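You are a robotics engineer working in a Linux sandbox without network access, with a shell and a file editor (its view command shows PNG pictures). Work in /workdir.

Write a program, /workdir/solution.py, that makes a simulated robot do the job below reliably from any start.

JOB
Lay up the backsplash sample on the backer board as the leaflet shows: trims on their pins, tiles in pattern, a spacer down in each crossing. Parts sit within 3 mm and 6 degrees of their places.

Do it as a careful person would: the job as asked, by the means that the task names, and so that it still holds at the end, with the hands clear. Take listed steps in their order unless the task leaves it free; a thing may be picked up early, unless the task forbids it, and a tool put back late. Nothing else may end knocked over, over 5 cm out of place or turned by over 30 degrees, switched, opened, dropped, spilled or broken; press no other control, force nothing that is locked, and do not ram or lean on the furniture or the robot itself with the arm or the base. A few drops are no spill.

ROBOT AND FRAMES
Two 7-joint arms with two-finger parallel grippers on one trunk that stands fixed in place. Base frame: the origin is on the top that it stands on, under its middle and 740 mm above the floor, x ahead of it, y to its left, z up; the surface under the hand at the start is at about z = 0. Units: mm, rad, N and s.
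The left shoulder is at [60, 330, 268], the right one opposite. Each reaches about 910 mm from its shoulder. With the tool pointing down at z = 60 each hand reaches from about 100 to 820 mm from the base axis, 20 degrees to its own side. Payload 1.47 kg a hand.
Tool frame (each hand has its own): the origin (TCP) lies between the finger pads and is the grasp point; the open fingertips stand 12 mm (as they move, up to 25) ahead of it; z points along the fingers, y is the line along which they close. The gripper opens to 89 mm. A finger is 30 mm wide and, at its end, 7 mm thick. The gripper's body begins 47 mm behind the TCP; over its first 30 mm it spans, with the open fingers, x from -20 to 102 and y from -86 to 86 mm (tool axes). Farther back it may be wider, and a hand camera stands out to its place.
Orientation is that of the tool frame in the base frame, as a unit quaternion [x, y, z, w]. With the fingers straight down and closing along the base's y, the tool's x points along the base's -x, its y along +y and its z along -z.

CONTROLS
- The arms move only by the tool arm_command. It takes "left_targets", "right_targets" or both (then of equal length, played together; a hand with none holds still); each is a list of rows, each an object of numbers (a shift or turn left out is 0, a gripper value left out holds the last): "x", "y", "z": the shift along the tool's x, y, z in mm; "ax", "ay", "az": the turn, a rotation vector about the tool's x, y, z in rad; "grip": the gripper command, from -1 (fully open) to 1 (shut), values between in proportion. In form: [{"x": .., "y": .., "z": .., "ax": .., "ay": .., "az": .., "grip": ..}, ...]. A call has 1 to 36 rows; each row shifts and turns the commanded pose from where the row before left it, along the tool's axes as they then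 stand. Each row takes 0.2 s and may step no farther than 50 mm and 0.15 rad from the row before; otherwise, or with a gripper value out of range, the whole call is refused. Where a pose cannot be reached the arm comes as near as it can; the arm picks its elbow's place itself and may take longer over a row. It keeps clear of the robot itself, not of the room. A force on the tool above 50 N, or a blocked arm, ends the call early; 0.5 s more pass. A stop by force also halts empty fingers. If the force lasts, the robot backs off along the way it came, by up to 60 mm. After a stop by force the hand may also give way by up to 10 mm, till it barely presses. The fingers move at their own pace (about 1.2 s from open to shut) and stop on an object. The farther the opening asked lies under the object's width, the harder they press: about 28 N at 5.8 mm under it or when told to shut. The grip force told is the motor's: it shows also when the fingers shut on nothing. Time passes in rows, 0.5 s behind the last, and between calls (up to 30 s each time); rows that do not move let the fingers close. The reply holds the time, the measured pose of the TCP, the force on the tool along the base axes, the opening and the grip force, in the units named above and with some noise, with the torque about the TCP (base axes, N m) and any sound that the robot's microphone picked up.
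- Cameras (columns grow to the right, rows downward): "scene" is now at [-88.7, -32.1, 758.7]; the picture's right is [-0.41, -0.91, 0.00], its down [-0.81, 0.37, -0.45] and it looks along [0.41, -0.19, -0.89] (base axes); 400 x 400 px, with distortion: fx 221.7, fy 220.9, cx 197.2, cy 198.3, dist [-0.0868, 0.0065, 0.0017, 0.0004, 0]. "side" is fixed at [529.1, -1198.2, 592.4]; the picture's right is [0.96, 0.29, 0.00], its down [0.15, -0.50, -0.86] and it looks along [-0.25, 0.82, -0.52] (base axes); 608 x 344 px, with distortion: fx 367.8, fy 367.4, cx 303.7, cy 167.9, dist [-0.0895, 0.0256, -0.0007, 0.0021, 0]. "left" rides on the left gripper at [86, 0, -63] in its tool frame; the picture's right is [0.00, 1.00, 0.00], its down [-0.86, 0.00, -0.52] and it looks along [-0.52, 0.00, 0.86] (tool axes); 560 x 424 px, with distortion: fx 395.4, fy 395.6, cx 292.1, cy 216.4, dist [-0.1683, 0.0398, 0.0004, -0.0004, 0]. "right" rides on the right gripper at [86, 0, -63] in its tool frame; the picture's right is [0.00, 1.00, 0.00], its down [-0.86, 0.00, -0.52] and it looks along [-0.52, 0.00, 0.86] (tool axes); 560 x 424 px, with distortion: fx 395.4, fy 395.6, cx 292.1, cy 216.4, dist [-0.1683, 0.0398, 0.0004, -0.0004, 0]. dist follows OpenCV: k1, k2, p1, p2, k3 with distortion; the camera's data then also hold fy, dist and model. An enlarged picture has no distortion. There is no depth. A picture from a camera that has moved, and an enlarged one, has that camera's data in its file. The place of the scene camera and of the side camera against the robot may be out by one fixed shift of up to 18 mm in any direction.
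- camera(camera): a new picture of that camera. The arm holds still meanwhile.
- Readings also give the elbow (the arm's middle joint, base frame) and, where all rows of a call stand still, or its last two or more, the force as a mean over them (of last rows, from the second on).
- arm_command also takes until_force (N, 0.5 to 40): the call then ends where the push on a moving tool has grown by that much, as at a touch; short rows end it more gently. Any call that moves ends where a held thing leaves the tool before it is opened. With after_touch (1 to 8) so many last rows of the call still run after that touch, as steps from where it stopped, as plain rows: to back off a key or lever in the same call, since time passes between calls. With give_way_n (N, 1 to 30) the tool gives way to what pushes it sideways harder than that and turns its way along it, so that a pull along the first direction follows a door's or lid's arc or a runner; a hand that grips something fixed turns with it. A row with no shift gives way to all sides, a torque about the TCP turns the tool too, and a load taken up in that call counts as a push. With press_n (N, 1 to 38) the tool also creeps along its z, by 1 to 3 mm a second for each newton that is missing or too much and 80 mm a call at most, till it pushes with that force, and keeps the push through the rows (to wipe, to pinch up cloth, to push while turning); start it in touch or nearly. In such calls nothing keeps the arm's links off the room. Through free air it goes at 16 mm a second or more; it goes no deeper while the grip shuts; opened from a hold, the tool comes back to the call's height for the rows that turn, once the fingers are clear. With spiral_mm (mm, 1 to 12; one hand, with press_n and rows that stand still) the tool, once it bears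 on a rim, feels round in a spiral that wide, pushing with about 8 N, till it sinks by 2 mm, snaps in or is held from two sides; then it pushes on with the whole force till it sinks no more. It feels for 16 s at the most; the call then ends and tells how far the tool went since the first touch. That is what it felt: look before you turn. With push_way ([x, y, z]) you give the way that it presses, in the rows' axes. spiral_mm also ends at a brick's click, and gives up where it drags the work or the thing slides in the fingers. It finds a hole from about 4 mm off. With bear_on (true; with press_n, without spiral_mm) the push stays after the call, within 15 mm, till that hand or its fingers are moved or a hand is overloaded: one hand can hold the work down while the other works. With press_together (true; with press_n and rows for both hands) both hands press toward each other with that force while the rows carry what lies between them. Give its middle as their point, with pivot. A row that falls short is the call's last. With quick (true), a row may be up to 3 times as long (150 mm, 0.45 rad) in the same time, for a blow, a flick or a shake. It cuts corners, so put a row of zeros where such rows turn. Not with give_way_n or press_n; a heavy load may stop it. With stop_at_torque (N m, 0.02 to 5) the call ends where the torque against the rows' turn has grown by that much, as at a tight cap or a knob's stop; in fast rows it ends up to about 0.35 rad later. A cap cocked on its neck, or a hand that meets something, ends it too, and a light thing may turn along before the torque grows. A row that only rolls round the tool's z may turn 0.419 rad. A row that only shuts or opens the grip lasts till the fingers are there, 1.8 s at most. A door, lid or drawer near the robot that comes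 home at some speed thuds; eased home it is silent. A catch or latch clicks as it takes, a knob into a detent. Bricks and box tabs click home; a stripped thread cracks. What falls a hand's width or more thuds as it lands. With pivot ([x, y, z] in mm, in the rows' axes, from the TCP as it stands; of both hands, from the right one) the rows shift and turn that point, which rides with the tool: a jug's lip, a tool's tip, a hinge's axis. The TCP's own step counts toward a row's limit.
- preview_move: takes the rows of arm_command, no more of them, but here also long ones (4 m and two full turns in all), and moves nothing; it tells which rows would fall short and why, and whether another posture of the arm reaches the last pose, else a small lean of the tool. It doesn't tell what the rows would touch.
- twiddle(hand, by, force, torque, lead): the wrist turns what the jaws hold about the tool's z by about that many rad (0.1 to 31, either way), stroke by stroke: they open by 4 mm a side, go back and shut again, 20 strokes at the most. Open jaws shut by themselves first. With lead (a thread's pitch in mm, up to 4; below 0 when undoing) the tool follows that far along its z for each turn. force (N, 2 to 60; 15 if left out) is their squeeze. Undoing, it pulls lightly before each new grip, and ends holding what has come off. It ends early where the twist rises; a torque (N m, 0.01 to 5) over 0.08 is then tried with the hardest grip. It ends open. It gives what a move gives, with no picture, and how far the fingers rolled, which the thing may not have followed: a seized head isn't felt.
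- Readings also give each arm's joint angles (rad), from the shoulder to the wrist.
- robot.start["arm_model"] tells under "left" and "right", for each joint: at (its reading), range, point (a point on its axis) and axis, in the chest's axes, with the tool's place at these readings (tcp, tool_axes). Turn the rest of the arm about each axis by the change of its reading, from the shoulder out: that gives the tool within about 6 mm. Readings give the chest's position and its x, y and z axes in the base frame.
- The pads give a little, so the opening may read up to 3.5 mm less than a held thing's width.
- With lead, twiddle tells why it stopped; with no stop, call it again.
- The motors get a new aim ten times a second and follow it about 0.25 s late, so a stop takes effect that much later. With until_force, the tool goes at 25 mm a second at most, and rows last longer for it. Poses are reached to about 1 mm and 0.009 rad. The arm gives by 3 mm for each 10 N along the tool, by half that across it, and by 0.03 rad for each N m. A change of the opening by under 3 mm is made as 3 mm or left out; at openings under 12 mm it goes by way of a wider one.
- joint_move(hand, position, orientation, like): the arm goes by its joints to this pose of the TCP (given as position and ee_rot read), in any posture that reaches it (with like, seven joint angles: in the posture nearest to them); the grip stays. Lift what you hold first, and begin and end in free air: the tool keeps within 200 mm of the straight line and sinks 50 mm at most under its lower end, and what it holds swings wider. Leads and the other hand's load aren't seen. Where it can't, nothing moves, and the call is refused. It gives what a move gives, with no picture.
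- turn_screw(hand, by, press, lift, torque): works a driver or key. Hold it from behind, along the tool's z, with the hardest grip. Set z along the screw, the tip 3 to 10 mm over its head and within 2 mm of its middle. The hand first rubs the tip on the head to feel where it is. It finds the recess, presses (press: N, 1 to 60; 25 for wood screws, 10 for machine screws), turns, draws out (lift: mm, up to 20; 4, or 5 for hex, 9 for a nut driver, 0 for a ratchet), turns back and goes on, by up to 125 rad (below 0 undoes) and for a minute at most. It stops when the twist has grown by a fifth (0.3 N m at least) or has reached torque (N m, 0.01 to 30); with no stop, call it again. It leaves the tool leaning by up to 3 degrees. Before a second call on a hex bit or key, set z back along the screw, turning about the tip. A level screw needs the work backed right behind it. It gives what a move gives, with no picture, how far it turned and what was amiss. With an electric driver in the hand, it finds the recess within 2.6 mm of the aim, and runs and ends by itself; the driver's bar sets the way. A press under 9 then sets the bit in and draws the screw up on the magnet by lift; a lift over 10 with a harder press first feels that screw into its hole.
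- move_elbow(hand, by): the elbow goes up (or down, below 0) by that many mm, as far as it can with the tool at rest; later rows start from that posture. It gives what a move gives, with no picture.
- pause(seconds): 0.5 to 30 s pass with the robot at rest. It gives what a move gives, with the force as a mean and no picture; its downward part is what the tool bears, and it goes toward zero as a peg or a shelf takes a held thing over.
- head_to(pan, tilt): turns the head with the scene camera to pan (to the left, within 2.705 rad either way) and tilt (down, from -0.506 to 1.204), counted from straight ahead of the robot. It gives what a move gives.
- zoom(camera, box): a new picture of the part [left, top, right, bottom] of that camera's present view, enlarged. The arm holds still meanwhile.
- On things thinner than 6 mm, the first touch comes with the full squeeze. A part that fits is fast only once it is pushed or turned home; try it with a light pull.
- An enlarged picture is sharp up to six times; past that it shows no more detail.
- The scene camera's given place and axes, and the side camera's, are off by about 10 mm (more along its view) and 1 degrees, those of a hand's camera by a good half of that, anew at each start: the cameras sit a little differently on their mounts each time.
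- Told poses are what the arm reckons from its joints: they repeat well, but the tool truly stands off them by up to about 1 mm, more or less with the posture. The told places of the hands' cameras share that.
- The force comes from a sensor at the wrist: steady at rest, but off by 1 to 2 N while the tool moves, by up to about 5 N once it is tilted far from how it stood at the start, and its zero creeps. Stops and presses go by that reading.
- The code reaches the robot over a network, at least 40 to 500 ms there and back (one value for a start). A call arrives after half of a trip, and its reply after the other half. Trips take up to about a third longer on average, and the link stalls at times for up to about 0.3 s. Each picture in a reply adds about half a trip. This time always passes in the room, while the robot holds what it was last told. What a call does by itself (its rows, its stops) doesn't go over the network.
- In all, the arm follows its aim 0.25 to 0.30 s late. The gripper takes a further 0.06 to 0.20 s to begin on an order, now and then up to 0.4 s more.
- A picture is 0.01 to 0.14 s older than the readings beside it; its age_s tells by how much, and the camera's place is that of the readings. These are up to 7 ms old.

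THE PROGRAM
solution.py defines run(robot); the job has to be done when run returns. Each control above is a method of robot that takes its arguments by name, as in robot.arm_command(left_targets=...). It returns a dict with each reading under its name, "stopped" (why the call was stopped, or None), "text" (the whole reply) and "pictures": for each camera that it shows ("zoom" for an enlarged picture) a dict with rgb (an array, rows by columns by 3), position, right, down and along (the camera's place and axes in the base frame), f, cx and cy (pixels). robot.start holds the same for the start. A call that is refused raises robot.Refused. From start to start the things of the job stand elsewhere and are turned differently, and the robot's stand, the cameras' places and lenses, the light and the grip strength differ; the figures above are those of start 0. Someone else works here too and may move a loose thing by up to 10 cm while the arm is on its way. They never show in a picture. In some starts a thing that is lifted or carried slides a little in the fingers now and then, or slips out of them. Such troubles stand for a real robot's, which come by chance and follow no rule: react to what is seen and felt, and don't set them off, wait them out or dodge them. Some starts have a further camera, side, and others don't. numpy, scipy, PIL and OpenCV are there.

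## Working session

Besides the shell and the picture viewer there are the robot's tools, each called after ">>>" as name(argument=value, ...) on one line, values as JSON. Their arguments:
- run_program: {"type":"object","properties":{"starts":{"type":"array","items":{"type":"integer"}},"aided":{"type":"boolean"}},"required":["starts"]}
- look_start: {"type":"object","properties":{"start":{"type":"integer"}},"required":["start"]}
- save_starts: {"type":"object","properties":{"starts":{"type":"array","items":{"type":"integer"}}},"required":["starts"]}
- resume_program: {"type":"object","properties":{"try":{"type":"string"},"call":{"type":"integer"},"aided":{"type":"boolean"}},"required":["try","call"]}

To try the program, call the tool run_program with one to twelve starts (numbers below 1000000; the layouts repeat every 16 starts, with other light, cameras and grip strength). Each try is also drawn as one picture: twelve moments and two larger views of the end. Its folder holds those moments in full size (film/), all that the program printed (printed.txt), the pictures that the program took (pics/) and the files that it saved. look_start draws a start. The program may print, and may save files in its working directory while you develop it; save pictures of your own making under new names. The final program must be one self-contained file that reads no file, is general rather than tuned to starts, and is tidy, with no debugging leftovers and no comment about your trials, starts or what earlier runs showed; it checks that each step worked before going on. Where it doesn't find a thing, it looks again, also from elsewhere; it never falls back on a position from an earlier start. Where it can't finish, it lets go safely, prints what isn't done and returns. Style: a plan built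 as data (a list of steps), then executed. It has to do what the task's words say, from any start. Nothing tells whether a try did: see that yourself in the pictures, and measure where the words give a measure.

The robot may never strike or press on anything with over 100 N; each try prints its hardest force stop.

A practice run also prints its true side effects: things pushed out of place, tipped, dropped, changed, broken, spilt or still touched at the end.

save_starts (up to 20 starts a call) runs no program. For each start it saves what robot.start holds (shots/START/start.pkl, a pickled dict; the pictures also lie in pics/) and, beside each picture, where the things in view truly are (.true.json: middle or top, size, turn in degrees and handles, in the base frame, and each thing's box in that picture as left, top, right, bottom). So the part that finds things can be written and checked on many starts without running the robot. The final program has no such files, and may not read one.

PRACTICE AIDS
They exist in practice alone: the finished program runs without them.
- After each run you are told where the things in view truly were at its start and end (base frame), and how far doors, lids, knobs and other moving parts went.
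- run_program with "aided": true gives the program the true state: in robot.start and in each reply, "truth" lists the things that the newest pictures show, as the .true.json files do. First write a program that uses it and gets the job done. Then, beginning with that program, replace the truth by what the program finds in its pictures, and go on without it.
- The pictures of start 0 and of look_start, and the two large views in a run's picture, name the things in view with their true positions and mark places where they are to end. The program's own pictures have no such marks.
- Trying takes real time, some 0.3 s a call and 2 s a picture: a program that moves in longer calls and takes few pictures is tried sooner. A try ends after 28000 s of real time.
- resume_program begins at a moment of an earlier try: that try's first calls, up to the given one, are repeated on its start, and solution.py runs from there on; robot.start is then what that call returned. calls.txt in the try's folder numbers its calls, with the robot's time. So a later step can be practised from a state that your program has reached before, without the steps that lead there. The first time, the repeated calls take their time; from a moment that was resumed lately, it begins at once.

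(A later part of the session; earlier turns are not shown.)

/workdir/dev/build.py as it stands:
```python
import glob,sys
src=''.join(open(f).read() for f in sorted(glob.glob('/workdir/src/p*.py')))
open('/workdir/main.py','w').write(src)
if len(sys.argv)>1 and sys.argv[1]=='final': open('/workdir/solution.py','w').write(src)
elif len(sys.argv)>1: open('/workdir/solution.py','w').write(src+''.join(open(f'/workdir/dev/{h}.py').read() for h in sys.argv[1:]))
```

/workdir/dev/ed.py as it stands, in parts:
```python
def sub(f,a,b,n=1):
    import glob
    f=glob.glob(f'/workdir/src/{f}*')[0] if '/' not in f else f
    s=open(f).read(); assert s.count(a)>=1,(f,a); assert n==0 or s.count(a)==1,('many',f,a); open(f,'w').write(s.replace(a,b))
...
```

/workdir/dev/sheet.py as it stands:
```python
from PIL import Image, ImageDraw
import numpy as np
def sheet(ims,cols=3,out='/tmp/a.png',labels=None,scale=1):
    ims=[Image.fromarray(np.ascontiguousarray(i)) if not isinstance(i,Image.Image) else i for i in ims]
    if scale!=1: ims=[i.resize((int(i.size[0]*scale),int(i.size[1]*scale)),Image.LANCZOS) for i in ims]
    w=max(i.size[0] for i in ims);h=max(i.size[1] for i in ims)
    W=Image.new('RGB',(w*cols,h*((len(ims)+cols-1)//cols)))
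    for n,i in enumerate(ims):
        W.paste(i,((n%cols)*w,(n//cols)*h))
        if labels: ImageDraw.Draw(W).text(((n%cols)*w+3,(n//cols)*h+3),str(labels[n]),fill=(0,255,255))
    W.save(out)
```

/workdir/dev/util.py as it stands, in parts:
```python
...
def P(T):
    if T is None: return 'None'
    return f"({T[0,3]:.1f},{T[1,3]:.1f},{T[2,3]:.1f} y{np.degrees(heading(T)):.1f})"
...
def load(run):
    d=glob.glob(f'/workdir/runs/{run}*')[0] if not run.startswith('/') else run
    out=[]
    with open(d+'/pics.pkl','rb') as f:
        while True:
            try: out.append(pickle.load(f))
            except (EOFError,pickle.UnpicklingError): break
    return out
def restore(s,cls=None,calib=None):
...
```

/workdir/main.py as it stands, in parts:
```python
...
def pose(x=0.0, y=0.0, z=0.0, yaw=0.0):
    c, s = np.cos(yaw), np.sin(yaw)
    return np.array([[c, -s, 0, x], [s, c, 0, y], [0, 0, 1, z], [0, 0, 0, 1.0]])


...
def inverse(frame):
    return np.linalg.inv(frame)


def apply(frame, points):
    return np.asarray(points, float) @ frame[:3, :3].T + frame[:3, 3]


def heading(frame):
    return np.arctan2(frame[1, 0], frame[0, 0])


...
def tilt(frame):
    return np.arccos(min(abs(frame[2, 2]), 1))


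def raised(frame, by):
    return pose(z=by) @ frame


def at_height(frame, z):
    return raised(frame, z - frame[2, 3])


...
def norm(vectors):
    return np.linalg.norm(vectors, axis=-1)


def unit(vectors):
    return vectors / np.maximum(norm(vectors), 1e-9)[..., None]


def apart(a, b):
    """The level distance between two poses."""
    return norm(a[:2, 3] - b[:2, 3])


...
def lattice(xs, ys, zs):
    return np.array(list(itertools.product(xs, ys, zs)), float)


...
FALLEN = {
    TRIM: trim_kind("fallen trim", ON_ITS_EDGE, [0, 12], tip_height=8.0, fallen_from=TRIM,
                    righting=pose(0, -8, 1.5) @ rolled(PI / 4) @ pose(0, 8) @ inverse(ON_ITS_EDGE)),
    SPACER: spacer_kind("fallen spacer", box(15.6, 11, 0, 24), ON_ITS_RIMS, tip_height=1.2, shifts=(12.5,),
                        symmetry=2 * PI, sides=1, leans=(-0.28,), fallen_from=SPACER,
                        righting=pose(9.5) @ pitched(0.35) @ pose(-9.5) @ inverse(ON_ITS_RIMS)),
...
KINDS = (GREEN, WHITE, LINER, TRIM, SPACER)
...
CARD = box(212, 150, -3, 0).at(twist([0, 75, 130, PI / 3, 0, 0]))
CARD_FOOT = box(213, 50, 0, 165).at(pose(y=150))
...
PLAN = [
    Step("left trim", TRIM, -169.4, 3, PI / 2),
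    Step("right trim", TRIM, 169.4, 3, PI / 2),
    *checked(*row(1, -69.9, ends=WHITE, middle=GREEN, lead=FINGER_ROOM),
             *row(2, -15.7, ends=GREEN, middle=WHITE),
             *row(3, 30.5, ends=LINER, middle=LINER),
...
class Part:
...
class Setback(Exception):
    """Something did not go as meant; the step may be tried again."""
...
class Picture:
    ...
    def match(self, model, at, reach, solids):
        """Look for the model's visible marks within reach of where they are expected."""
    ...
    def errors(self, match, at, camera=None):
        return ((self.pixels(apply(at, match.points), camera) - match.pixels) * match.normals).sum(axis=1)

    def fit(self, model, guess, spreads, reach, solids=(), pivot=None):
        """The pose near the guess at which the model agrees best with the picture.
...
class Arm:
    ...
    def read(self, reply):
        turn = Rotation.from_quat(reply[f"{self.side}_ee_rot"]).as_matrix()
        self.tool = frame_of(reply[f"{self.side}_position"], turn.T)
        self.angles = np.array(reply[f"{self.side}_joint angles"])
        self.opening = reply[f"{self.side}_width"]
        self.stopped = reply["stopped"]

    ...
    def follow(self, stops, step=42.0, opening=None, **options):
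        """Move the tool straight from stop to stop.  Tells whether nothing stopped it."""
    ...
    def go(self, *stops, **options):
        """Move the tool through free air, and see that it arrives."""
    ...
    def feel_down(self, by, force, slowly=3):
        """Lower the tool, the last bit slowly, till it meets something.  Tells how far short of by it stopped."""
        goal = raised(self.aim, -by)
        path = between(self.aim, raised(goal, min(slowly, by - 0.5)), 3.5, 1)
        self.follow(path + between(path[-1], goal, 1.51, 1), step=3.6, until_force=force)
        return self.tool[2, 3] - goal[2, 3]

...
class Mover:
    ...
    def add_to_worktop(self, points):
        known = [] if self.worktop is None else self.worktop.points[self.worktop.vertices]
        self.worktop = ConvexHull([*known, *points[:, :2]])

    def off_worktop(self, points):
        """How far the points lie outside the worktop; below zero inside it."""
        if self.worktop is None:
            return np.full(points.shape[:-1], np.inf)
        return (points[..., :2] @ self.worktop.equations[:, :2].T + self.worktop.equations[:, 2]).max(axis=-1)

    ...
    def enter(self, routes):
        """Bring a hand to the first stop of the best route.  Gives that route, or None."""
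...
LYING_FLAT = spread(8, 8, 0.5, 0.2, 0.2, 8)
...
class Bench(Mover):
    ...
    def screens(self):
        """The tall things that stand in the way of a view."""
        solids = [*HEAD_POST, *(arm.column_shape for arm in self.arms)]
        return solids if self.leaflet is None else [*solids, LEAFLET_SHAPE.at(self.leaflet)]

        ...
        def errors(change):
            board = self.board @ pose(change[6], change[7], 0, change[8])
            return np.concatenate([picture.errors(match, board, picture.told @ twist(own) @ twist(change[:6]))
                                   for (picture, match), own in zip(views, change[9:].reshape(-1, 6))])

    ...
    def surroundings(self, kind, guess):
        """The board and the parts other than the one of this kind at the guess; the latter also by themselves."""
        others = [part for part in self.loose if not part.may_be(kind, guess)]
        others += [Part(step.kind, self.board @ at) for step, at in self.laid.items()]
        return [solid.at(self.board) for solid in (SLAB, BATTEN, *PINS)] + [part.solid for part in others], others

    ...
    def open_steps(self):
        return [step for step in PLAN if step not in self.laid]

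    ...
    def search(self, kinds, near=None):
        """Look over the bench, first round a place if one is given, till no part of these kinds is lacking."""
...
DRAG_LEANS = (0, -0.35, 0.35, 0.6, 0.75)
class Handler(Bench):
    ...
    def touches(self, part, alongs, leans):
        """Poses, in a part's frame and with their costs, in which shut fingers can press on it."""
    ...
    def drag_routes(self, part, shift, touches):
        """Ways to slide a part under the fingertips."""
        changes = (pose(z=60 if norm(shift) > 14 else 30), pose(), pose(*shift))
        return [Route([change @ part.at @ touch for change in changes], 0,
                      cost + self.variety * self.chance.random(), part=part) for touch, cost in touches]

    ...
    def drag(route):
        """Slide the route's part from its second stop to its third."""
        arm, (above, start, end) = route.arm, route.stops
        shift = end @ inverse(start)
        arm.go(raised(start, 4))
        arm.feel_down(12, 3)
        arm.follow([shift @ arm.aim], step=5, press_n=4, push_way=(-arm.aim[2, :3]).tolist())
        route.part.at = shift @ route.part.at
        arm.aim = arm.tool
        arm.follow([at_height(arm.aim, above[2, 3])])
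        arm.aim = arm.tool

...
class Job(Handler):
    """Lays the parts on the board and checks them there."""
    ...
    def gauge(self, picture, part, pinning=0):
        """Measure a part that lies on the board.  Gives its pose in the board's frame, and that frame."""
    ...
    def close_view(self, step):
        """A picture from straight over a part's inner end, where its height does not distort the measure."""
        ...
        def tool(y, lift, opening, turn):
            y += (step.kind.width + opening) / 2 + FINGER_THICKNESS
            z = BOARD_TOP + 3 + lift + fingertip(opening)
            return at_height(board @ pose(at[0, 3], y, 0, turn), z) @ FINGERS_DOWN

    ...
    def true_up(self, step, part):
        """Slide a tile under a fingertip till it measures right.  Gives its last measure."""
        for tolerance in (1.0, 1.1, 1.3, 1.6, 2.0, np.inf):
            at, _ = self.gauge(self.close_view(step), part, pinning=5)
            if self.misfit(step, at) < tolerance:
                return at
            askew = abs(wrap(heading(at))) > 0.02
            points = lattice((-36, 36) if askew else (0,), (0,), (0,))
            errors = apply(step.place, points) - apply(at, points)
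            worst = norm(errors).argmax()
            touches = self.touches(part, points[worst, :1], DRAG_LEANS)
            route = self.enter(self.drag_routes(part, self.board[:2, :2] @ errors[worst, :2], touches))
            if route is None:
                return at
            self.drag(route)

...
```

```bash
cd /workdir && V=1 W=200 dev/L 026_start240 380 408; cat > /tmp/dragstats.py <<'E'
import re,glob,numpy as np
rows=[]
for f in sorted(glob.glob('/workdir/runs/0[12]*/log.txt')):
    L=open(f,errors='ignore').read().split('\n')
    for i,l in enumerate(L):
        m=re.search(r'\] drag ([a-z ]+) \[\s*(\S+)\s+(\S+?)\s*\] \((.*)\)',l)
        if not m: continue
        d=np.array([float(m[2]),float(m[3])])
        if np.linalg.norm(d)>9: continue
        def g(rng):
            for j in rng:
                mm=re.search(r'gauge #\d+ [a-z ]+ \((\S+?),(\S+?),\S+ y(\S+?)\)',L[j])
                if mm: return np.array([float(x) for x in mm.groups()])
        a=g(range(i,max(i-30,0),-1)); b=g(range(i,min(i+30,len(L))))
        if a is None or b is None: continue
        t=re.search(r'tilt(\S+),(\S+)',m[4])
        print(f.split('/')[-2],m[1],'cmd',d,'got',np.round(b-a,1),'yaw0',a[2],'lean',t[2] if t else 0)
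E
python3 /tmp/dragstats.py | tail -70
```

```text
[ 380.9 c265] . joint l 0 (277.5,-221.5,78.4 y179.1) w 14.3 F [0.2, -0.6, -0.3] dq 0.01 
[ 380.9 c265] enter 6 routes -> left cost 2.0 (277.2,-222.1,78.0 y179.2)
[ 380.9 c266] picture #62 left
[ 380.9 c266] fit_board #62 hits 347/352 pin181 d [ 0.24 0.17 -0.51 0.19 -0.11 0.07]
[ 380.9 c266] gauge #62 green tile (0.9,-69.2,12.0 y0.4) 57/60 pin25
[ 382.6 c267] . arm_c l 3 (231.2,-274.7,81.1 y179.4 tilt-0.0,-19.8) w 0.0 F [0.2, -0.7, 0.1] 
[ 382.6 c268] enter 120 routes -> left cost 2.8 (231.2,-274.4,80.5 y179.6 tilt-0.0,-20.1) (231.2,-274.4,50.5 y179.6 tilt-0.0,-20.1) (230.5,-273.5,50.5 y179.6 tilt-0.0,-20.1)
[ 382.6 c268] drag green tile [-0.89 -0.7 ] (231.2,-274.4,50.5 y179.6 tilt-0.0,-20.1)
[ 383.9 c269] . arm_c l 1 (231.1,-274.3,53.6 y179.4 tilt-0.1,-20.0) w 0.0 F [-0.1, -0.3, -0.2] 
[ 385.4 c270] . arm_c l 5 (231.2,-274.7,49.8 y179.4 tilt-0.0,-20.0) w 0.0 F [0.1, -0.4, 0.2] {'until_force': 3} STOP stopped in row 4 (left hand): the force on the tool changed by as much as was asked
[ 385.4 c270] feel_down by 12.0 short 7.3
[ 386.3 c271] . arm_c l 1 (230.8,-273.6,50.0 y179.4 tilt0.1,-20.0) w 0.0 F [0.4, -1.6, 1.7] {'press_n': 4} 
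[ 387.3 c272] . arm_c l 1 (230.2,-273.8,79.2 y179.4 tilt-0.0,-20.0) w 0.0 F [0.0, -0.5, 0.1] 
[ 388.6 c273] . arm_c l 3 (276.9,-221.7,78.1 y179.5) w 0.0 F [0.2, -0.7, -0.4] 
[ 388.6 c273] enter 6 routes -> left cost 2.0 (277.2,-222.1,78.0 y179.2)
[ 388.6 c274] picture #63 left
[ 388.6 c274] fit_board #63 hits 337/342 pin158 d [ 0.43 0.02 -0.41 0.18 -0.1 0.07]
[ 388.6 c274] gauge #63 green tile (1.2,-69.1,12.0 y0.4) 57/59 pin24
[ 390.4 c275] . arm_c l 3 (231.6,-274.4,80.1 y179.4 tilt-0.1,-19.8) w 0.0 F [0.4, -0.7, 0.0] 
[ 390.4 c276] enter 120 routes -> left cost 2.8 (231.3,-274.6,80.5 y179.6 tilt-0.0,-20.1) (231.3,-274.6,50.5 y179.6 tilt-0.0,-20.1) (230.5,-273.5,50.5 y179.6 tilt-0.0,-20.1)
[ 390.4 c276] drag green tile [-1.16 -0.77] (231.3,-274.6,50.5 y179.6 tilt-0.0,-20.1)
[ 391.5 c277] . arm_c l 1 (231.3,-274.2,54.5 y179.4 tilt-0.1,-19.8) w 0.0 F [-0.1, -0.5, -0.2] 
[ 392.9 c278] . arm_c l 5 (231.8,-275.3,49.8 y179.4 tilt-0.1,-19.8) w 0.0 F [-0.2, -0.2, 0.3] {'until_force': 3} STOP stopped in row 4 (left hand): the force on the tool changed by as much as was aske
[ 392.9 c278] feel_down by 12.0 short 7.3
[ 393.9 c279] . arm_c l 1 (231.6,-274.1,50.1 y179.4 tilt-0.0,-19.8) w 0.0 F [0.1, -0.7, 2.8] {'press_n': 4} 
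[ 395.6 c280] . arm_c l 1 (231.0,-273.5,77.9 y179.5 tilt0.1,-20.0) w 0.0 F [-0.1, -0.5, -0.1] 
[ 397.7 c281] . arm_c l 3 (276.8,-221.7,78.5 y179.4) w 0.0 F [0.0, -0.1, -0.4] 
[ 397.7 c281] enter 6 routes -> left cost 2.0 (277.2,-222.1,78.0 y179.2)
[ 397.7 c282] picture #64 left
[ 397.7 c282] fit_board #64 hits 333/342 pin161 d [ 0.08 -0.07 -0.43 0.17 -0.09 0.07]
[ 397.7 c282] gauge #64 green tile (1.7,-69.0,12.0 y0.3) 58/59 pin24
[ 399.6 c283] . arm_c l 3 (231.1,-274.8,80.7 y179.9 tilt-0.1,-20.0) w 0.0 F [-0.1, -0.4, -0.2] 
[ 399.6 c284] enter 120 routes -> left cost 2.8 (231.4,-275.1,80.5 y179.5 tilt0.0,-20.1) (231.4,-275.1,50.5 y179.5 tilt0.0,-20.1) (230.5,-273.5,50.5 y179.5 tilt0.0,-20.1)
[ 399.6 c284] drag green tile [-1.68 -0.89] (231.4,-275.1,50.5 y179.5 tilt0.0,-20.1)
[ 400.8 c285] . arm_c l 1 (231.7,-274.9,54.8 y179.9 tilt-0.1,-19.9) w 0.0 F [0.0, -0.3, -0.1] 
[ 402.2 c286] . arm_c l 5 (230.7,-274.8,49.8 y179.9 tilt-0.1,-19.9) w 0.0 F [-0.1, -0.4, 0.5] {'until_force': 3} STOP stopped in row 4 (left hand): the force on the tool changed by as much as was aske
[ 402.2 c286] feel_down by 12.0 short 7.3
[ 403.2 c287] . arm_c l 1 (230.5,-274.0,49.8 y179.8 tilt0.0,-19.8) w 0.0 F [0.2, -1.4, 1.8] {'press_n': 4} 
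[ 404.2 c288] . arm_c l 1 (230.4,-273.2,79.3 y179.8 tilt0.0,-19.9) w 0.0 F [-0.2, -0.5, -0.2] 
[ 405.7 c289] . arm_c l 3 (277.2,-222.1,78.2 y179.2) w 0.0 F [0.0, -0.3, -0.3] 
[ 405.7 c289] enter 6 routes -> left cost 2.0 (277.2,-222.1,78.0 y179.2)
[ 405.7 c290] picture #65 left
[ 405.7 c290] fit_board #65 hits 335/343 pin156 d [ 0.5 0.06 -0.32 0.2 -0.1 0.06]
[ 405.7 c290] gauge #65 green tile (1.9,-68.9,12.0 y0.3) 58/59 pin24
[ 407.4 c291] . arm_c l 3 (231.9,-275.6,80.5 y179.4 tilt-0.4,-19.9) w 0.0 F [0.0, -0.3, 0.0] 
[ 407.4 c292] enter 120 routes -> left cost 2.8 (231.6,-275.4,80.5 y179.5 tilt-0.0,-20.1) (231.6,-275.4,50.5 y179.5 tilt-0.0,-20.1) (230.5,-273.5,50.5 y179.5 tilt-0.0,-20.1)
[ 407.4 c292] drag green tile [-1.88 -1.05] (231.6,-275.4,50.5 y179.5 tilt-0.0,-20.1)
020_start221 white tile cmd [-1.38 -3.83] got [-0.6 -1.2 -0.3] yaw0 1.3 lean 0
020_start221 white tile cmd [-0.84 -1.77] got [0.6 0.2 0. ] yaw0 1.0 lean 0
020_start221 white tile cmd [-1.35 -2.01] got [-0.4 -0.3  0. ] yaw0 1.0 lean 0
020_start221 white tile cmd [-1.05 -1.71] got [ 0.  -0.1  0.1] yaw0 1.0 lean 0
020_start221 white tile cmd [-1.19 -0.15] got [-0.6  0.   0. ] yaw0 0.1 lean 0
020_start223 green tile cmd [-1.09 -0.46] got [ 0.3 -0.1  0. ] yaw0 0.4 lean -20.1
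020_start223 green tile cmd [-1.38 -0.41] got [0.4 0.1 0.1] yaw0 0.4 lean -20.1
020_start223 green tile cmd [-1.76 -0.53] got [-0.9 -0.2 -0.2] yaw0 0.5 lean -20.1
020_start223 green tile cmd [ 1.  -0.1] got [ 1.   0.2 -0.1] yaw0 -0.3 lean 0
020_start223 blue liner cmd [-2.48 -0.95] got [-1.7 -1.   0. ] yaw0 0.7 lean 0
020_start223 blue liner cmd [1.73 0.85] got [1.  0.8 0. ] yaw0 0.2 lean 0
020_start223 white tile cmd [ 1.06 -0.02] got [0.2 0.  0. ] yaw0 0.2 lean 0
020_start223 white tile cmd [-1.05 -0.39] got [-0.1  0.   0. ] yaw0 0.2 lean 0
022_start213 white tile cmd [ 1.57 -0.18] got [0.  0.1 0. ] yaw0 0.1 lean 0
022_start213 white tile cmd [ 1.58 -0.29] got [ 0.  -0.1  0. ] yaw0 0.1 lean 0
022_start213 white tile cmd [ 1.57 -0.23] got [0.  0.1 0. ] yaw0 0.1 lean 0
022_start213 blue liner cmd [0.51 1.71] got [-0.5  2.5 -0.8] yaw0 0.9 lean 0
022_start213 blue liner cmd [ 1.01 -0.84] got [ 0.1 -0.2 -0.3] yaw0 0.1 lean 0
022_start213 blue liner cmd [0.36 1.2 ] got [-0.1  1.4 -0.4] yaw0 -0.0 lean 0
022_start213 white tile cmd [-1.67  0.67] got [-0.9  1.  -0.1] yaw0 -0.1 lean 0
022_start213 white tile cmd [ 0.54 -0.91] got [0.1 0.  0.1] yaw0 0.1 lean 0
022_start213 green tile cmd [-1.27 -0.18] got [-0.8 -0.3 -0.2] yaw0 -0.2 lean 0
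022_start227 green tile cmd [-0.98 -0.61] got [-1.  -0.4  0. ] yaw0 0.2 lean 0
022_start227 white tile cmd [-1.32 -0.19] got [ 0.   0.  -0.1] yaw0 -0.1 lean 0
022_start227 white tile cmd [-1.28 -0.22] got [-0.1  0.   0. ] yaw0 -0.2 lean 0
022_start227 green tile cmd [ 0.69 -4.42] got [ 0.  -2.4  0.9] yaw0 -1.8 lean 0
022_start227 green tile cmd [ 0.72 -0.9 ] got [ 0.  -0.3  0.2] yaw0 -0.9 lean 0
022_start227 blue liner cmd [ 0.51 -1.38] got [ 0.4 -1.2  0.1] yaw0 0.2 lean 0
022_start227 blue liner cmd [ 0.31 -1.1 ] got [ 0.  -1.6 -1.4] yaw0 0.4 lean 0
022_start227 blue liner cmd [1.21 0.38] got [0.  0.4 0.1] yaw0 0.0 lean 0
022_start227 blue liner cmd [ 1.16 -0.05] got [ 0.3  0.  -0.1] yaw0 0.1 lean 0
022_start227 white tile cmd [-0.17 -2.21] got [ 0.  -0.4 -0.1] yaw0 -0.8 lean 0
022_start227 white tile cmd [-0.19 -1.78] got [0.  0.  0.1] yaw0 -0.9 lean 0
022_start227 white tile cmd [-0.18 -1.8 ] got [ 0.  -0.2  0. ] yaw0 -0.8 lean 0
022_start227 white tile cmd [-1.12 -1.01] got [0.  0.  0.1] yaw0 0.3 lean 0
022_start227 white tile cmd [-1.08 -0.98] got [0. 0. 0.] yaw0 0.4 lean 0
022_start227 white tile cmd [-1.08 -0.96] got [-0.6 -0.2  0. ] yaw0 0.4 lean 0
022_start227 green tile cmd [-0.47 -3.19] got [ 0.3 -0.6  0. ] yaw0 0.3 lean 0
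022_start227 green tile cmd [-0.75 -2.59] got [ 0.  -0.2  0.1] yaw0 0.3 lean 0
022_start227 green tile cmd [-0.83 -2.39] got [ 0.1 -0.3  0.1] yaw0 0.4 lean 0
022_start227 green tile cmd [-0.94 -2.12] got [ 0.1  0.1 -0.1] yaw0 0.5 lean 0
022_start230 white tile cmd [ 1.25 -0.02] got [0.3 0.1 0. ] yaw0 0.2 lean -20.1
022_start230 green tile cmd [-1.48  0.39] got [-0.8  0.5  0. ] yaw0 0.5 lean 0
022_start230 green tile cmd [-0.71 -0.78] got [0.2 0.  0. ] yaw0 0.2 lean 0
022_start230 green tile cmd [-0.94 -0.77] got [ 0.2  0.2 -0.2] yaw0 0.2 lean 0
022_start230 green tile cmd [-1.06 -0.98] got [ 0.  -0.1  0. ] yaw0 -0.0 lean 0
022_start230 white tile cmd [-1.98 -0.23] got [-0.1  0.1  0. ] yaw0 0.4 lean 0
022_start230 white tile cmd [-1.92 -0.31] got [0.  0.2 0. ] yaw0 0.4 lean 0
022_start230 white tile cmd [-1.88 -0.54] got [-0.2 -0.1  0. ] yaw0 0.4 lean 0
022_start230 white tile cmd [-1.74 -0.41] got [0.1 0.  0. ] yaw0 0.4 lean 0
022_start230 blue liner cmd [1.29 0.08] got [ 0.5 -0.7 -0.8] yaw0 -0.1 lean 0
022_start230 blue liner cmd [0.79 0.77] got [0.9 1.5 0.7] yaw0 -0.9 lean 0
022_start230 white tile cmd [ 0.85 -0.62] got [0. 0. 0.] yaw0 0.1 lean 0
022_start230 green tile cmd [-1.13 -0.89] got [-0.8  0.6  0.1] yaw0 0.6 lean 0
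022_start230 green tile cmd [-0.28 -1.53] got [ 0.  -0.1  0.2] yaw0 0.7 lean 0
022_start230 green tile cmd [-0.26 -1.35] got [ 0.  -0.4 -0.3] yaw0 0.9 lean 0
022_start235 white tile cmd [1.08 0.84] got [0.5 0.6 0.1] yaw0 -0.1 lean 0
022_start235 blue liner cmd [0.83 1.81] got [0.6 2.2 1.2] yaw0 -1.4 lean 0
022_start235 blue liner cmd [ 0.2 -1.3] got [ 0.3 -1.   0. ] yaw0 -0.2 lean 0
022_start235 white tile cmd [ 1.09 -0.5 ] got [0.4 0.4 0. ] yaw0 -0.0 lean 0
022_start235 white tile cmd [ 0.68 -0.93] got [0.2 0.2 0. ] yaw0 0.0 lean 0
022_start236 blue liner cmd [-0.19 -0.78] got [ 0.  -0.9 -1. ] yaw0 1.2 lean 0
022_start236 blue liner cmd [-0.68  1.84] got [-0.5  2.1  0.4] yaw0 -0.0 lean 0
026_start240 green tile cmd [-0.89 -0.7 ] got [0.3 0.1 0. ] yaw0 0.4 lean -20.1
026_start240 green tile cmd [-1.16 -0.77] got [ 0.5  0.1 -0.1] yaw0 0.4 lean -20.1
026_start240 green tile cmd [-1.68 -0.89] got [0.2 0.1 0. ] yaw0 0.3 lean -20.1
026_start240 green tile cmd [-1.88 -1.05] got [ 0.1 -0.1  0. ] yaw0 0.3 lean -20.1
026_start240 green tile cmd [-1.96 -0.94] got [0. 0. 0.] yaw0 0.3 lean -20.1
026_start242 white tile cmd [-1.42  0.04] got [-0.7  0.   0. ] yaw0 0.0 lean 0
026_start247 white tile cmd [-1.35  0.69] got [-0.6  1.5 -0.1] yaw0 -0.0 lean 0
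```

```bash
cd /workdir && sed -n 262,270p runs/026_start240/calls.txt | cut -c1-200; cat dev/first.py; cat dev/ed.py
```

```text
262 376.8 s arm_command
263 376.9 s camera
264 378.2 s arm_command
265 380.9 s joint_move
266 381.1 s camera
267 382.6 s arm_command
268 382.8 s preview_move
269 383.9 s arm_command
270 385.4 s arm_command


del PLAN[2:]
PLAN[-1] = replace(PLAN[-1], then_check=True)
_survey = Job.survey
def _survey2(self):
    _search = self.search
    def search(kinds, near=None):
        self.is_surveyed = True; _search(kinds, near)
    self.search = search
    _survey(self); del self.search
Job.survey = _survey2
def sub(f,a,b,n=1):
    import glob
    f=glob.glob(f'/workdir/src/{f}*')[0] if '/' not in f else f
    s=open(f).read(); assert s.count(a)>=1,(f,a); assert n==0 or s.count(a)==1,('many',f,a); open(f,'w').write(s.replace(a,b))
def block(f,start,end,new):
    """replace from the text start up to (not including) the text end"""
    import glob
    f=glob.glob(f'/workdir/src/{f}*')[0] if '/' not in f else f
    s=open(f).read(); i=s.index(start); j=s.index(end,i+1) if end else len(s); open(f,'w').write(s[:i]+new+s[j:])
```

```bash
cd /workdir && cat > dev/state.py <<'E'


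def _restore(job, run, n):
    out = []
    with open(f'/workdir/runs/{run}/pics.pkl', 'rb') as f:
        while True:
            try: s = _pickle.load(f)
            except Exception: break
            if s['n'] <= n: out.append(s)
    for arm in job.arms:
        s = [x for x in out if x['side'] == arm.side][-1]
        arm.mount, arm.grey, arm.board = s['mount'], s['grey'], s['armboard']
    s = out[-1]
    job.board, job.leaflet = s['board'], s['leaflet']
    job.tall += [CARD.at(job.leaflet), CARD_FOOT.at(job.leaflet)]
    job.cells = apply(job.board, lattice(np.arange(-600, 601, 40), np.arange(-440, 441, 40), (0,)))
    job.add_to_worktop(s['worktop'])
    job.is_table = (job.cells[:, 0] > -60) & (job.off_worktop(job.cells) < 0)
    K = {k.name: k for k in (*KINDS, *FALLEN.values())}; S = {t.name: t for t in PLAN}
    job.loose = [Part(K[n], at, d) for n, at, d in s['loose']]; job.laid = {S[n]: at for n, at in s['laid'].items()}
    job.active = job.arms[s['side'] == 'right']; job.is_surveyed = True
E
cat > dev/dragtest.py <<'E'


def _dragv(route, still, step, press, after):
    arm, (above, start, end) = route.arm, route.stops
    shift = end @ inverse(start)
    arm.go(raised(start, 4))
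    arm.feel_down(12, 3)
    arm.follow([arm.aim] * still + [shift @ arm.aim] * (1 + after), step=step, press_n=press, push_way=(-arm.aim[2, :3]).tolist())
    route.part.at = shift @ route.part.at
    arm.aim = arm.tool
    arm.follow([at_height(arm.aim, above[2, 3])])
    arm.aim = arm.tool
def _test(self):
    _restore(self, '026_start240', 62)
    step = self.open_steps()[0]
    part = min(self.loose, key=lambda p: apart(p.at, self.board @ step.place))
    at, _ = self.gauge(self.close_view(step), part, pinning=5)
    for v in ((0, 5, 4, 0), (3, 5, 4, 0), (5, 5, 4, 1), (5, 0.7, 4, 1), (5, 5, 2.5, 1), (5, 5, 6, 1)):
        for d in ((-1.5, 0), (0, 1.5), (1.5, 0), (0, -1.5)):
            route = self.enter(self.drag_routes(part, self.board[:2, :2] @ d, self.touches(part, [0], DRAG_LEANS)))
            _dragv(route, *v)
            new, _ = self.gauge(self.close_view(step), part, pinning=5)
            print(v, d, (new - at)[:2, 3].round(1), '%.1f' % np.degrees(heading(new) - heading(at)), 'lean %.0f' % np.degrees(tilt(route.stops[1])))
            at = new
    raise Setback('test over')
Job.survey = _test
E
python3 dev/build.py hook job state dragtest
```

```text
(no output)
```

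>>> resume_program(try="026_start240", call=266)

```text
start 240: the program ran to its end; ended at 607 s after 198 calls; force stops 0; side effects: none; picture: runs/028_start240/film.png
truly, at the start (base frame, mm): backer board middle [301.0, -274.0, 11.0], turned -91.0 degrees; edge trim middle [466.0, -729.0, 6.0], turned 75.0 degrees; edge trim middle [390.0, -641.0, 6.0], turned -98.0 degrees; wall tile middle [197.0, -677.0, 5.0], turned 45.0 degrees; wall tile middle [565.0, 188.0, 5.0], turned 39.0 degrees; wall tile middle [299.0, 120.0, 5.0], turned -84.0 degrees; wall tile middle [505.0, 5.0, 5.0], turned -139.0 degrees; wall tile middle [297.0, -14.0, 5.0], turned -99.0 degrees; wall tile middle [383.0, 140.0, 5.0], turned -82.0 degrees; liner tile middle [409.0, -542.0, 5.0], turned -86.0 degrees; liner tile middle [59.0, -472.0, 5.0], turned 44.0 degrees; liner tile middle [299.0, -547.0, 5.0], turned 150.0 degrees; wall tile middle [152.0, 182.0, 5.0], turned 108.0 degrees; wall tile middle [386.0, -1.0, 5.0], turned -106.0 degrees; wall tile middle [116.0, -33.0, 5.0], turned 180.0 degrees; cross spacer middle [115.0, -120.0, 14.0], turned 1.0 degrees
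truly, at the end (base frame, mm): backer board middle [301.0, -274.0, 11.0], turned -91.0 degrees; edge trim middle [300.0, -444.0, 19.0], turned -91.0 degrees; edge trim middle [308.0, -105.0, 19.0], turned 89.0 degrees; wall tile middle [229.0, -382.0, 17.0], turned 89.0 degrees; wall tile middle [565.0, 188.0, 5.0], turned 39.0 degrees; wall tile middle [299.0, 120.0, 5.0], turned -84.0 degrees; wall tile middle [505.0, 5.0, 5.0], turned -139.0 degrees; wall tile middle [234.0, -164.0, 17.0], turned -91.0 degrees; wall tile middle [383.0, 140.0, 5.0], turned -82.0 degrees; liner tile middle [409.0, -541.0, 5.0], turned -86.0 degrees; liner tile middle [59.0, -472.0, 5.0], turned 44.0 degrees; liner tile middle [299.0, -547.0, 5.0], turned 150.0 degrees; wall tile middle [152.0, 182.0, 5.0], turned 108.0 degrees; wall tile middle [233.0, -279.0, 17.0], turned -91.0 degrees; wall tile middle [116.0, -33.0, 5.0], turned 180.0 degrees; cross spacer middle [115.0, -120.0, 14.0], turned 1.0 degrees
(0, 5, 4, 0) (-1.5, 0) [0.4 0.1] 0.0 lean 20
(0, 5, 4, 0) (0, 1.5) [0.4 0.2] -0.1 lean 20
(0, 5, 4, 0) (1.5, 0) [1.2 0.4] 0.1 lean 20
(0, 5, 4, 0) (0, -1.5) [ 0.5 -0.3] -0.0 lean 20
(3, 5, 4, 0) (-1.5, 0) [0.3 0.1] 0.1 lean 20
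(3, 5, 4, 0) (0, 1.5) [0.7 0.4] -0.1 lean 20
(3, 5, 4, 0) (1.5, 0) [1.1 0.4] -0.1 lean 20
(3, 5, 4, 0) (0, -1.5) [0.1 0.1] 0.0 lean 20
(5, 5, 4, 1) (-1.5, 0) [0.2 0. ] -0.0 lean 20
(5, 5, 4, 1) (0, 1.5) [0. 0.] 0.1 lean 20
(5, 5, 4, 1) (1.5, 0) [ 0.2 -0.1] -0.1 lean 20
(5, 5, 4, 1) (0, -1.5) [0.  0.1] -0.0 lean 20
(5, 0.7, 4, 1) (-1.5, 0) [-0.5 -0.1] 0.1 lean 20
(5, 0.7, 4, 1) (0, 1.5) [0.5 0.2] 0.0 lean 20
(5, 0.7, 4, 1) (1.5, 0) [ 0.1 -0.3] 0.0 lean 20
(5, 0.7, 4, 1) (0, -1.5) [-0.1  0.3] -0.0 lean 20
(5, 5, 2.5, 1) (-1.5, 0) [-0.4 -0.1] 0.0 lean 20
(5, 5, 2.5, 1) (0, 1.5) [0.2 0.1] 0.0 lean 20
(5, 5, 2.5, 1) (1.5, 0) [ 0.3 -0. ] -0.0 lean 20
(5, 5, 2.5, 1) (0, -1.5) [-0. -0.] 0.0 lean 20
(5, 5, 6, 1) (-1.5, 0) [0.  0.1] -0.1 lean 20
(5, 5, 6, 1) (0, 1.5) [-0.  0.] 0.0 lean 20
(5, 5, 6, 1) (1.5, 0) [0. 0.] -0.0 lean 20
(5, 5, 6, 1) (0, -1.5) [ 0.  -0.2] 0.1 lean 20
Stopped: test over.
Not done: middle green tile of row 1; left green tile of row 2; right green tile of row 2; middle white tile of row 2; left blue liner of row 3; right blue liner of row 3; middle blue liner of row 3; left white tile of row 4; right white tile of row 4; middle green tile of row 4; left spacer over row 1; right spacer over row 1; left spacer over row 2; right spacer over row 2; left spacer over row 3; right spacer over row 3
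607.2 25 cpu 5 setbacks 1
```

```bash
cd /workdir && V=1 W=150 dev/L 028_start240 520 545 | grep -a "press_n\|until_force\|gauge" | head; python3 - <<'E'
import sys; sys.path.insert(0,'/workdir/dev')
from ed import *
sub('/workdir/dev/dragtest.py',"for v in ((0, 5, 4, 0), (3, 5, 4, 0), (5, 5, 4, 1), (5, 0.7, 4, 1), (5, 5, 2.5, 1), (5, 5, 6, 1)):\n        for d in ((-1.5, 0), (0, 1.5), (1.5, 0), (0, -1.5)):",
"for v, L in (((0, 5, 4, 0), 3), ((0, 1.5, 4, 1), 3), ((3, 1.5, 4, 1), 3), ((3, 1.5, 2.5, 1), 3), ((0, 1.5, 2.5, 1), 3), ((3, 1.5, 4, 1), 4.5), ((0, 1.5, 4, 1), 4.5)):\n        for d in ((-L, 0), (0, L), (L, 0), (0, -L)):")
E
python3 dev/build.py hook job state dragtest
```

```text
[ 520.3 c126] . arm_c l 5 (233.3,-279.9,49.7 y179.5 tilt-0.0,-19.9) w 0.0 F [-0.3, -0.2, 0.7] {'until_force': 3} STOP stopped in row 4 (left hand): th
[ 522.9 c127] . arm_c l 9 (233.3,-280.1,49.7 y179.5 tilt0.3,-19.7) w 0.0 F [0.9, 0.0, 3.8] {'press_n': 4} 
[ 525.2 c130] gauge #17 green tile (6.0,-67.5,12.0 y0.2) 80/83 pin18
[ 529.5 c134] . arm_c l 5 (232.8,-279.4,49.9 y179.5 tilt-0.3,-20.0) w 0.0 F [-0.3, -0.5, 0.3] {'until_force': 3} STOP stopped in row 3 (left hand): th
[ 531.7 c135] . arm_c l 7 (232.7,-278.7,50.0 y179.3 tilt-0.2,-20.0) w 0.0 F [-0.1, -2.1, 2.3] {'press_n': 2.5} 
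[ 534.1 c138] gauge #18 green tile (5.6,-67.6,12.0 y0.2) 82/84 pin18
[ 538.4 c142] . arm_c l 5 (232.9,-278.9,49.9 y179.6 tilt-0.2,-20.0) w 0.0 F [-0.3, -0.2, 0.8] {'until_force': 3} STOP stopped in row 3 (left hand): th
[ 540.5 c143] . arm_c l 7 (233.3,-279.0,49.9 y179.5 tilt-0.0,-20.1) w 0.0 F [-1.9, -0.7, 2.4] {'press_n': 2.5} 
[ 542.9 c146] gauge #19 green tile (5.7,-67.5,12.0 y0.3) 80/84 pin18
```

>>> resume_program(try="026_start240", call=266)

```text
start 240: the program ran to its end; ended at 647 s after 230 calls; force stops 0; side effects: none; picture: runs/029_start240/film.png
truly, at the start (base frame, mm): backer board middle [301.0, -274.0, 11.0], turned -91.0 degrees; edge trim middle [466.0, -729.0, 6.0], turned 75.0 degrees; edge trim middle [390.0, -641.0, 6.0], turned -98.0 degrees; wall tile middle [197.0, -677.0, 5.0], turned 45.0 degrees; wall tile middle [565.0, 188.0, 5.0], turned 39.0 degrees; wall tile middle [299.0, 120.0, 5.0], turned -84.0 degrees; wall tile middle [505.0, 5.0, 5.0], turned -139.0 degrees; wall tile middle [297.0, -14.0, 5.0], turned -99.0 degrees; wall tile middle [383.0, 140.0, 5.0], turned -82.0 degrees; liner tile middle [409.0, -542.0, 5.0], turned -86.0 degrees; liner tile middle [59.0, -472.0, 5.0], turned 44.0 degrees; liner tile middle [299.0, -547.0, 5.0], turned 150.0 degrees; wall tile middle [152.0, 182.0, 5.0], turned 108.0 degrees; wall tile middle [386.0, -1.0, 5.0], turned -106.0 degrees; wall tile middle [116.0, -33.0, 5.0], turned 180.0 degrees; cross spacer middle [115.0, -120.0, 14.0], turned 1.0 degrees
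truly, at the end (base frame, mm): backer board middle [301.0, -274.0, 11.0], turned -91.0 degrees; edge trim middle [300.0, -444.0, 19.0], turned -91.0 degrees; edge trim middle [308.0, -105.0, 19.0], turned 89.0 degrees; wall tile middle [229.0, -382.0, 17.0], turned 89.0 degrees; wall tile middle [565.0, 188.0, 5.0], turned 39.0 degrees; wall tile middle [299.0, 120.0, 5.0], turned -84.0 degrees; wall tile middle [505.0, 5.0, 5.0], turned -139.0 degrees; wall tile middle [234.0, -164.0, 17.0], turned -91.0 degrees; wall tile middle [383.0, 140.0, 5.0], turned -82.0 degrees; liner tile middle [409.0, -541.0, 5.0], turned -86.0 degrees; liner tile middle [59.0, -472.0, 5.0], turned 44.0 degrees; liner tile middle [299.0, -547.0, 5.0], turned 150.0 degrees; wall tile middle [152.0, 182.0, 5.0], turned 108.0 degrees; wall tile middle [239.0, -279.0, 17.0], turned -91.0 degrees; wall tile middle [116.0, -33.0, 5.0], turned 180.0 degrees; cross spacer middle [115.0, -120.0, 14.0], turned 1.0 degrees
(0, 5, 4, 0) (-3, 0) [-0.2  0.2] -0.0 lean 20
(0, 5, 4, 0) (0, 3) [1.  1.4] -0.1 lean 20
(0, 5, 4, 0) (3, 0) [2.5 0.6] 0.1 lean 20
(0, 5, 4, 0) (0, -3) [ 0.2 -0.6] 0.0 lean 20
(0, 1.5, 4, 1) (-3, 0) [-0.1  0. ] -0.0 lean 20
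(0, 1.5, 4, 1) (0, 3) [0.9 0.7] -0.0 lean 20
(0, 1.5, 4, 1) (3, 0) [0.9 0.2] -0.0 lean 20
(0, 1.5, 4, 1) (0, -3) [ 0. -0.] -0.0 lean 20
(3, 1.5, 4, 1) (-3, 0) [-1.7 -0.5] -0.0 lean 20
(3, 1.5, 4, 1) (0, 3) [1.7 1.4] -0.0 lean 20
(3, 1.5, 4, 1) (3, 0) [ 0.  -0.1] 0.1 lean 20
(3, 1.5, 4, 1) (0, -3) [-0.  0.] 0.0 lean 20
(3, 1.5, 2.5, 1) (-3, 0) [-1.7 -0.2] -0.0 lean 20
(3, 1.5, 2.5, 1) (0, 3) [1.1 2.1] 0.1 lean 20
(3, 1.5, 2.5, 1) (3, 0) [0.6 0.2] -0.1 lean 20
(3, 1.5, 2.5, 1) (0, -3) [-0.  -0.3] -0.0 lean 20
(0, 1.5, 2.5, 1) (-3, 0) [-0.8  0.1] 0.1 lean 20
(0, 1.5, 2.5, 1) (0, 3) [0.5 1. ] 0.0 lean 20
(0, 1.5, 2.5, 1) (3, 0) [0.3 0.1] -0.1 lean 20
(0, 1.5, 2.5, 1) (0, -3) [-0.  -0.1] -0.0 lean 20
(3, 1.5, 4, 1) (-4.5, 0) [-2.1 -0.1] 0.0 lean 20
(3, 1.5, 4, 1) (0, 4.5) [1.6 2.3] 0.0 lean 20
(3, 1.5, 4, 1) (4.5, 0) [0.5 0.2] 0.0 lean 20
(3, 1.5, 4, 1) (0, -4.5) [-0.1 -2. ] 0.0 lean 20
(0, 1.5, 4, 1) (-4.5, 0) [-2.3  0. ] 0.0 lean 20
(0, 1.5, 4, 1) (0, 4.5) [1.8 2.1] -0.1 lean 20
(0, 1.5, 4, 1) (4.5, 0) [0.6 0.1] 0.1 lean 20
(0, 1.5, 4, 1) (0, -4.5) [-0.  -1.6] -0.1 lean 20
Stopped: test over.
Not done: middle green tile of row 1; left green tile of row 2; right green tile of row 2; middle white tile of row 2; left blue liner of row 3; right blue liner of row 3; middle blue liner of row 3; left white tile of row 4; right white tile of row 4; middle green tile of row 4; left spacer over row 1; right spacer over row 1; left spacer over row 2; right spacer over row 2; left spacer over row 3; right spacer over row 3
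647.1 29 cpu 5 setbacks 1
```

```bash
cd /workdir && export OMP_NUM_THREADS=1 && python3 - <<'E'
import sys; sys.path.insert(0,'/workdir/dev')
from ed import *
sub('p7','''        arm.follow([shift @ arm.aim], step=5, press_n=4, push_way=(-arm.aim[2, :3]).tolist())
''','''        arm.follow([arm.aim] * 3 + [shift @ arm.aim] * 2, step=np.clip(apart(start, end) / 3, 1.5, 5),
                   press_n=4, push_way=(-arm.aim[2, :3]).tolist())
''')
sub('p8','''        for tolerance in (1.0, 1.1, 1.3, 1.6, 2.0, np.inf):
''','''        for tolerance, overshoot in SLIDES:
''')
sub('p8','''            worst = norm(errors).argmax()
            touches = self.touches(part, points[worst, :1], DRAG_LEANS)
            route = self.enter(self.drag_routes(part, self.board[:2, :2] @ errors[worst, :2], touches))
''','''            worst = norm(errors).argmax()
            shift = self.board[:2, :2] @ (errors + overshoot * unit(errors))[worst, :2]
            route = self.enter(self.drag_routes(part, shift, self.touches(part, points[worst, :1], DRAG_LEANS)))
''')
sub('p8','''PECKS = ''','''# Try by try: the misfit that a tile may keep, and how much farther the finger goes because it gives.
SLIDES = ((1.0, 0.4), (1.1, 0.9), (1.3, 1.4), (1.6, 1.8), (2.0, 2.2), (np.inf, 0))
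PECKS = ''')
E
python3 dev/build.py; cat > /tmp/a.py <<'E'
import sys; sys.path.insert(0,'/workdir/dev')
from util import *
S=load('027_start241')
for s in S:
    if s['n'] not in (24,25,27,28,31,32,34,35): continue
    b,pic=restore(s)
    for p in b.loose:
        if p.kind.fallen_from:
            solids,others=b.surroundings(p.kind,p.at); out=[]
            for x in range(-36,37,12):
                f=pic.fit(p.kind.model,p.at@pose(x),LYING_FLAT,7,b.screens()+solids)
                out.append(f"{(inverse(p.at)@f.at)[0,3]:.0f}:{f.hits}/{f.match.in_view}p{f.pinning}")
            print(s['n'],P(p.at),'z%.0f'%pic.tool[2,3],out)
E
python3 /tmp/a.py; grep -a "SETBACK\|ODD" runs/027_start241/log.txt | cut -c1-150 | head -30
```

```text
24 (339.5,-385.0,0.0 y0.4) z103 ['-31:73/98p9', '-21:82/104p8', '-28:77/100p8', '-1:61/94p0', '12:73/74p0', '24:73/74p0', '36:74/93p0']
25 (276.7,-402.8,0.0 y0.4) z102 ['-30:74/96p10', '-24:71/88p0', '-12:72/88p0', '0:72/88p0', '12:72/74p0', '24:72/74p0', '36:72/86p0']
27 (301.1,-402.6,0.0 y0.2) z100 ['-35:96/112p0', '-24:102/120p0', '-2:118/148p4', '-2:114/148p4', '10:118/156p1', '20:128/174p6', '31:123/174p8']
28 (299.1,-402.7,0.0 y0.4) z62 ['-36:89/104p0', '-24:93/114p0', '-1:121/136p5', '-1:121/136p7', '16:118/132p0', '21:126/142p8', '30:119/136p10']
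31 (320.4,-402.9,0.0 y0.4) z100 ['-36:93/114p0', '-21:102/123p4', '-21:102/123p4', '-0:98/152p0', '12:98/160p0', '19:111/176p9', '31:117/174p10']
32 (299.2,-402.7,0.0 y0.5) z61 ['-36:87/106p0', '-24:95/114p0', '-1:118/136p6', '-1:117/136p4', '15:122/137p3', '19:125/144p8', '33:117/134p9']
34 (314.1,-402.8,0.0 y0.4) z170 ['-36:0/0p0', '-24:0/0p0', '-12:0/0p0', '0:0/0p0', '12:0/0p0', '24:0/0p0', '36:0/0p0']
35 (314.1,-402.8,0.0 y0.4) z100 ['-36:92/112p0', '-15:108/131p4', '-15:108/131p4', '0:103/152p0', '12:103/160p0', '20:121/176p6', '31:122/174p10']
[ 285.6 c44] measure ODD #4 fallen trim (341.7,-385.5,0.0 y0.4) [cpu 0.42]
[ 285.6 c44] measure ODD #5 fallen trim (324.6,-381.7,1.7 y1.0 tilt14.0,-1.3) [cpu 0.61]
[ 285.6 c44] measure ODD #6 fallen trim (339.2,-379.6,2.7 y-0.5 tilt28.9,0.6) [cpu 0.58]
[ 285.6 c44] measure ODD #7 fallen trim (341.0,-385.0,0.0 y-179.8) [cpu 0.62]
[ 285.6 c44] measure ODD #11 fallen trim (340.1,-386.1,0.0 y0.9) [cpu 0.55]
[ 285.6 c44] measure ODD #12 fallen trim (340.5,-385.7,0.0 y179.9) [cpu 0.59]
[ 285.6 c44] measure ODD #15 fallen trim (394.6,-380.6,3.1 y-0.3 tilt23.3,0.3) [cpu 0.56]
[ 315.8 c54] SETBACK the fallen trim is not where it was
[ 319.1 c56] measure ODD #17 fallen trim (340.3,-385.6,0.0 y0.7) [cpu 0.61]
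[ 319.1 c56] measure ODD #17 fallen spacer (479.4,-174.9,0.0 y58.7) [cpu 0.26]
[ 319.1 c56] measure ODD #17 fallen trim (340.3,-385.6,0.0 y0.6) [cpu 0.77]
[ 322.8 c58] measure ODD #18 fallen trim (340.0,-385.9,0.0 y0.6) [cpu 0.04]
[ 322.8 c58] measure ODD #18 fallen trim (339.7,-388.5,3.0 y1.3 tilt-6.2,1.3) [cpu 0.49]
[ 326.2 c60] measure ODD #19 fallen trim (339.9,-385.8,0.0 y0.5) [cpu 0.04]
[ 326.2 c60] measure ODD #19 fallen trim (339.9,-385.8,0.0 y0.5) [cpu 0.04]
[ 332.7 c63] measure ODD #20 trim (316.7,-20.0,11.0 y-179.7) [cpu 0.02]
[ 350.4 c70] measure ODD #22 fallen trim (339.5,-385.0,0.0 y0.5) [cpu 0.62]
[ 353.6 c74] measure ODD #23 fallen trim (339.5,-385.0,0.0 y0.4) [cpu 0.71]
[ 353.6 c74] measure ODD #23 fallen spacer (315.1,-497.9,0.0 y93.8) [cpu 0.28]
[ 377.3 c87] measure ODD #24 fallen trim (318.2,-385.4,0.0 y0.4) [cpu 0.66]
[ 385.8 c94] measure ODD #25 fallen trim (246.6,-402.3,0.0 y0.1) [cpu 0.41]
[ 385.8 c94] measure ODD #25 fallen trim (249.9,-402.3,0.0 y0.1) [cpu 0.26]
[ 388.4 c97] measure ODD #26 fallen trim (301.1,-402.6,0.0 y0.2) [cpu 0.72]
[ 394.4 c100] measure ODD #27 fallen trim (299.1,-402.7,0.0 y0.4) [cpu 0.56]
[ 397.4 c104] measure ODD #28 fallen trim (320.4,-402.9,0.0 y0.4) [cpu 0.34]
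[ 397.4 c104] measure ODD #28 fallen trim (302.2,-401.7,-2.4 y0.4 tilt5.8,-0.5) [cpu 0.88]
[ 397.4 c104] SETBACK the fallen trim has moved
[ 417.0 c114] measure ODD #31 fallen trim (299.2,-402.7,0.0 y0.5) [cpu 0.32]
[ 419.6 c118] measure ODD #32 fallen trim (314.1,-402.8,0.0 y0.4) [cpu 0.35]
[ 419.6 c118] measure ODD #32 fallen trim (296.4,-401.7,0.3 y0.4 tilt5.1,-1.1) [cpu 0.91]
```

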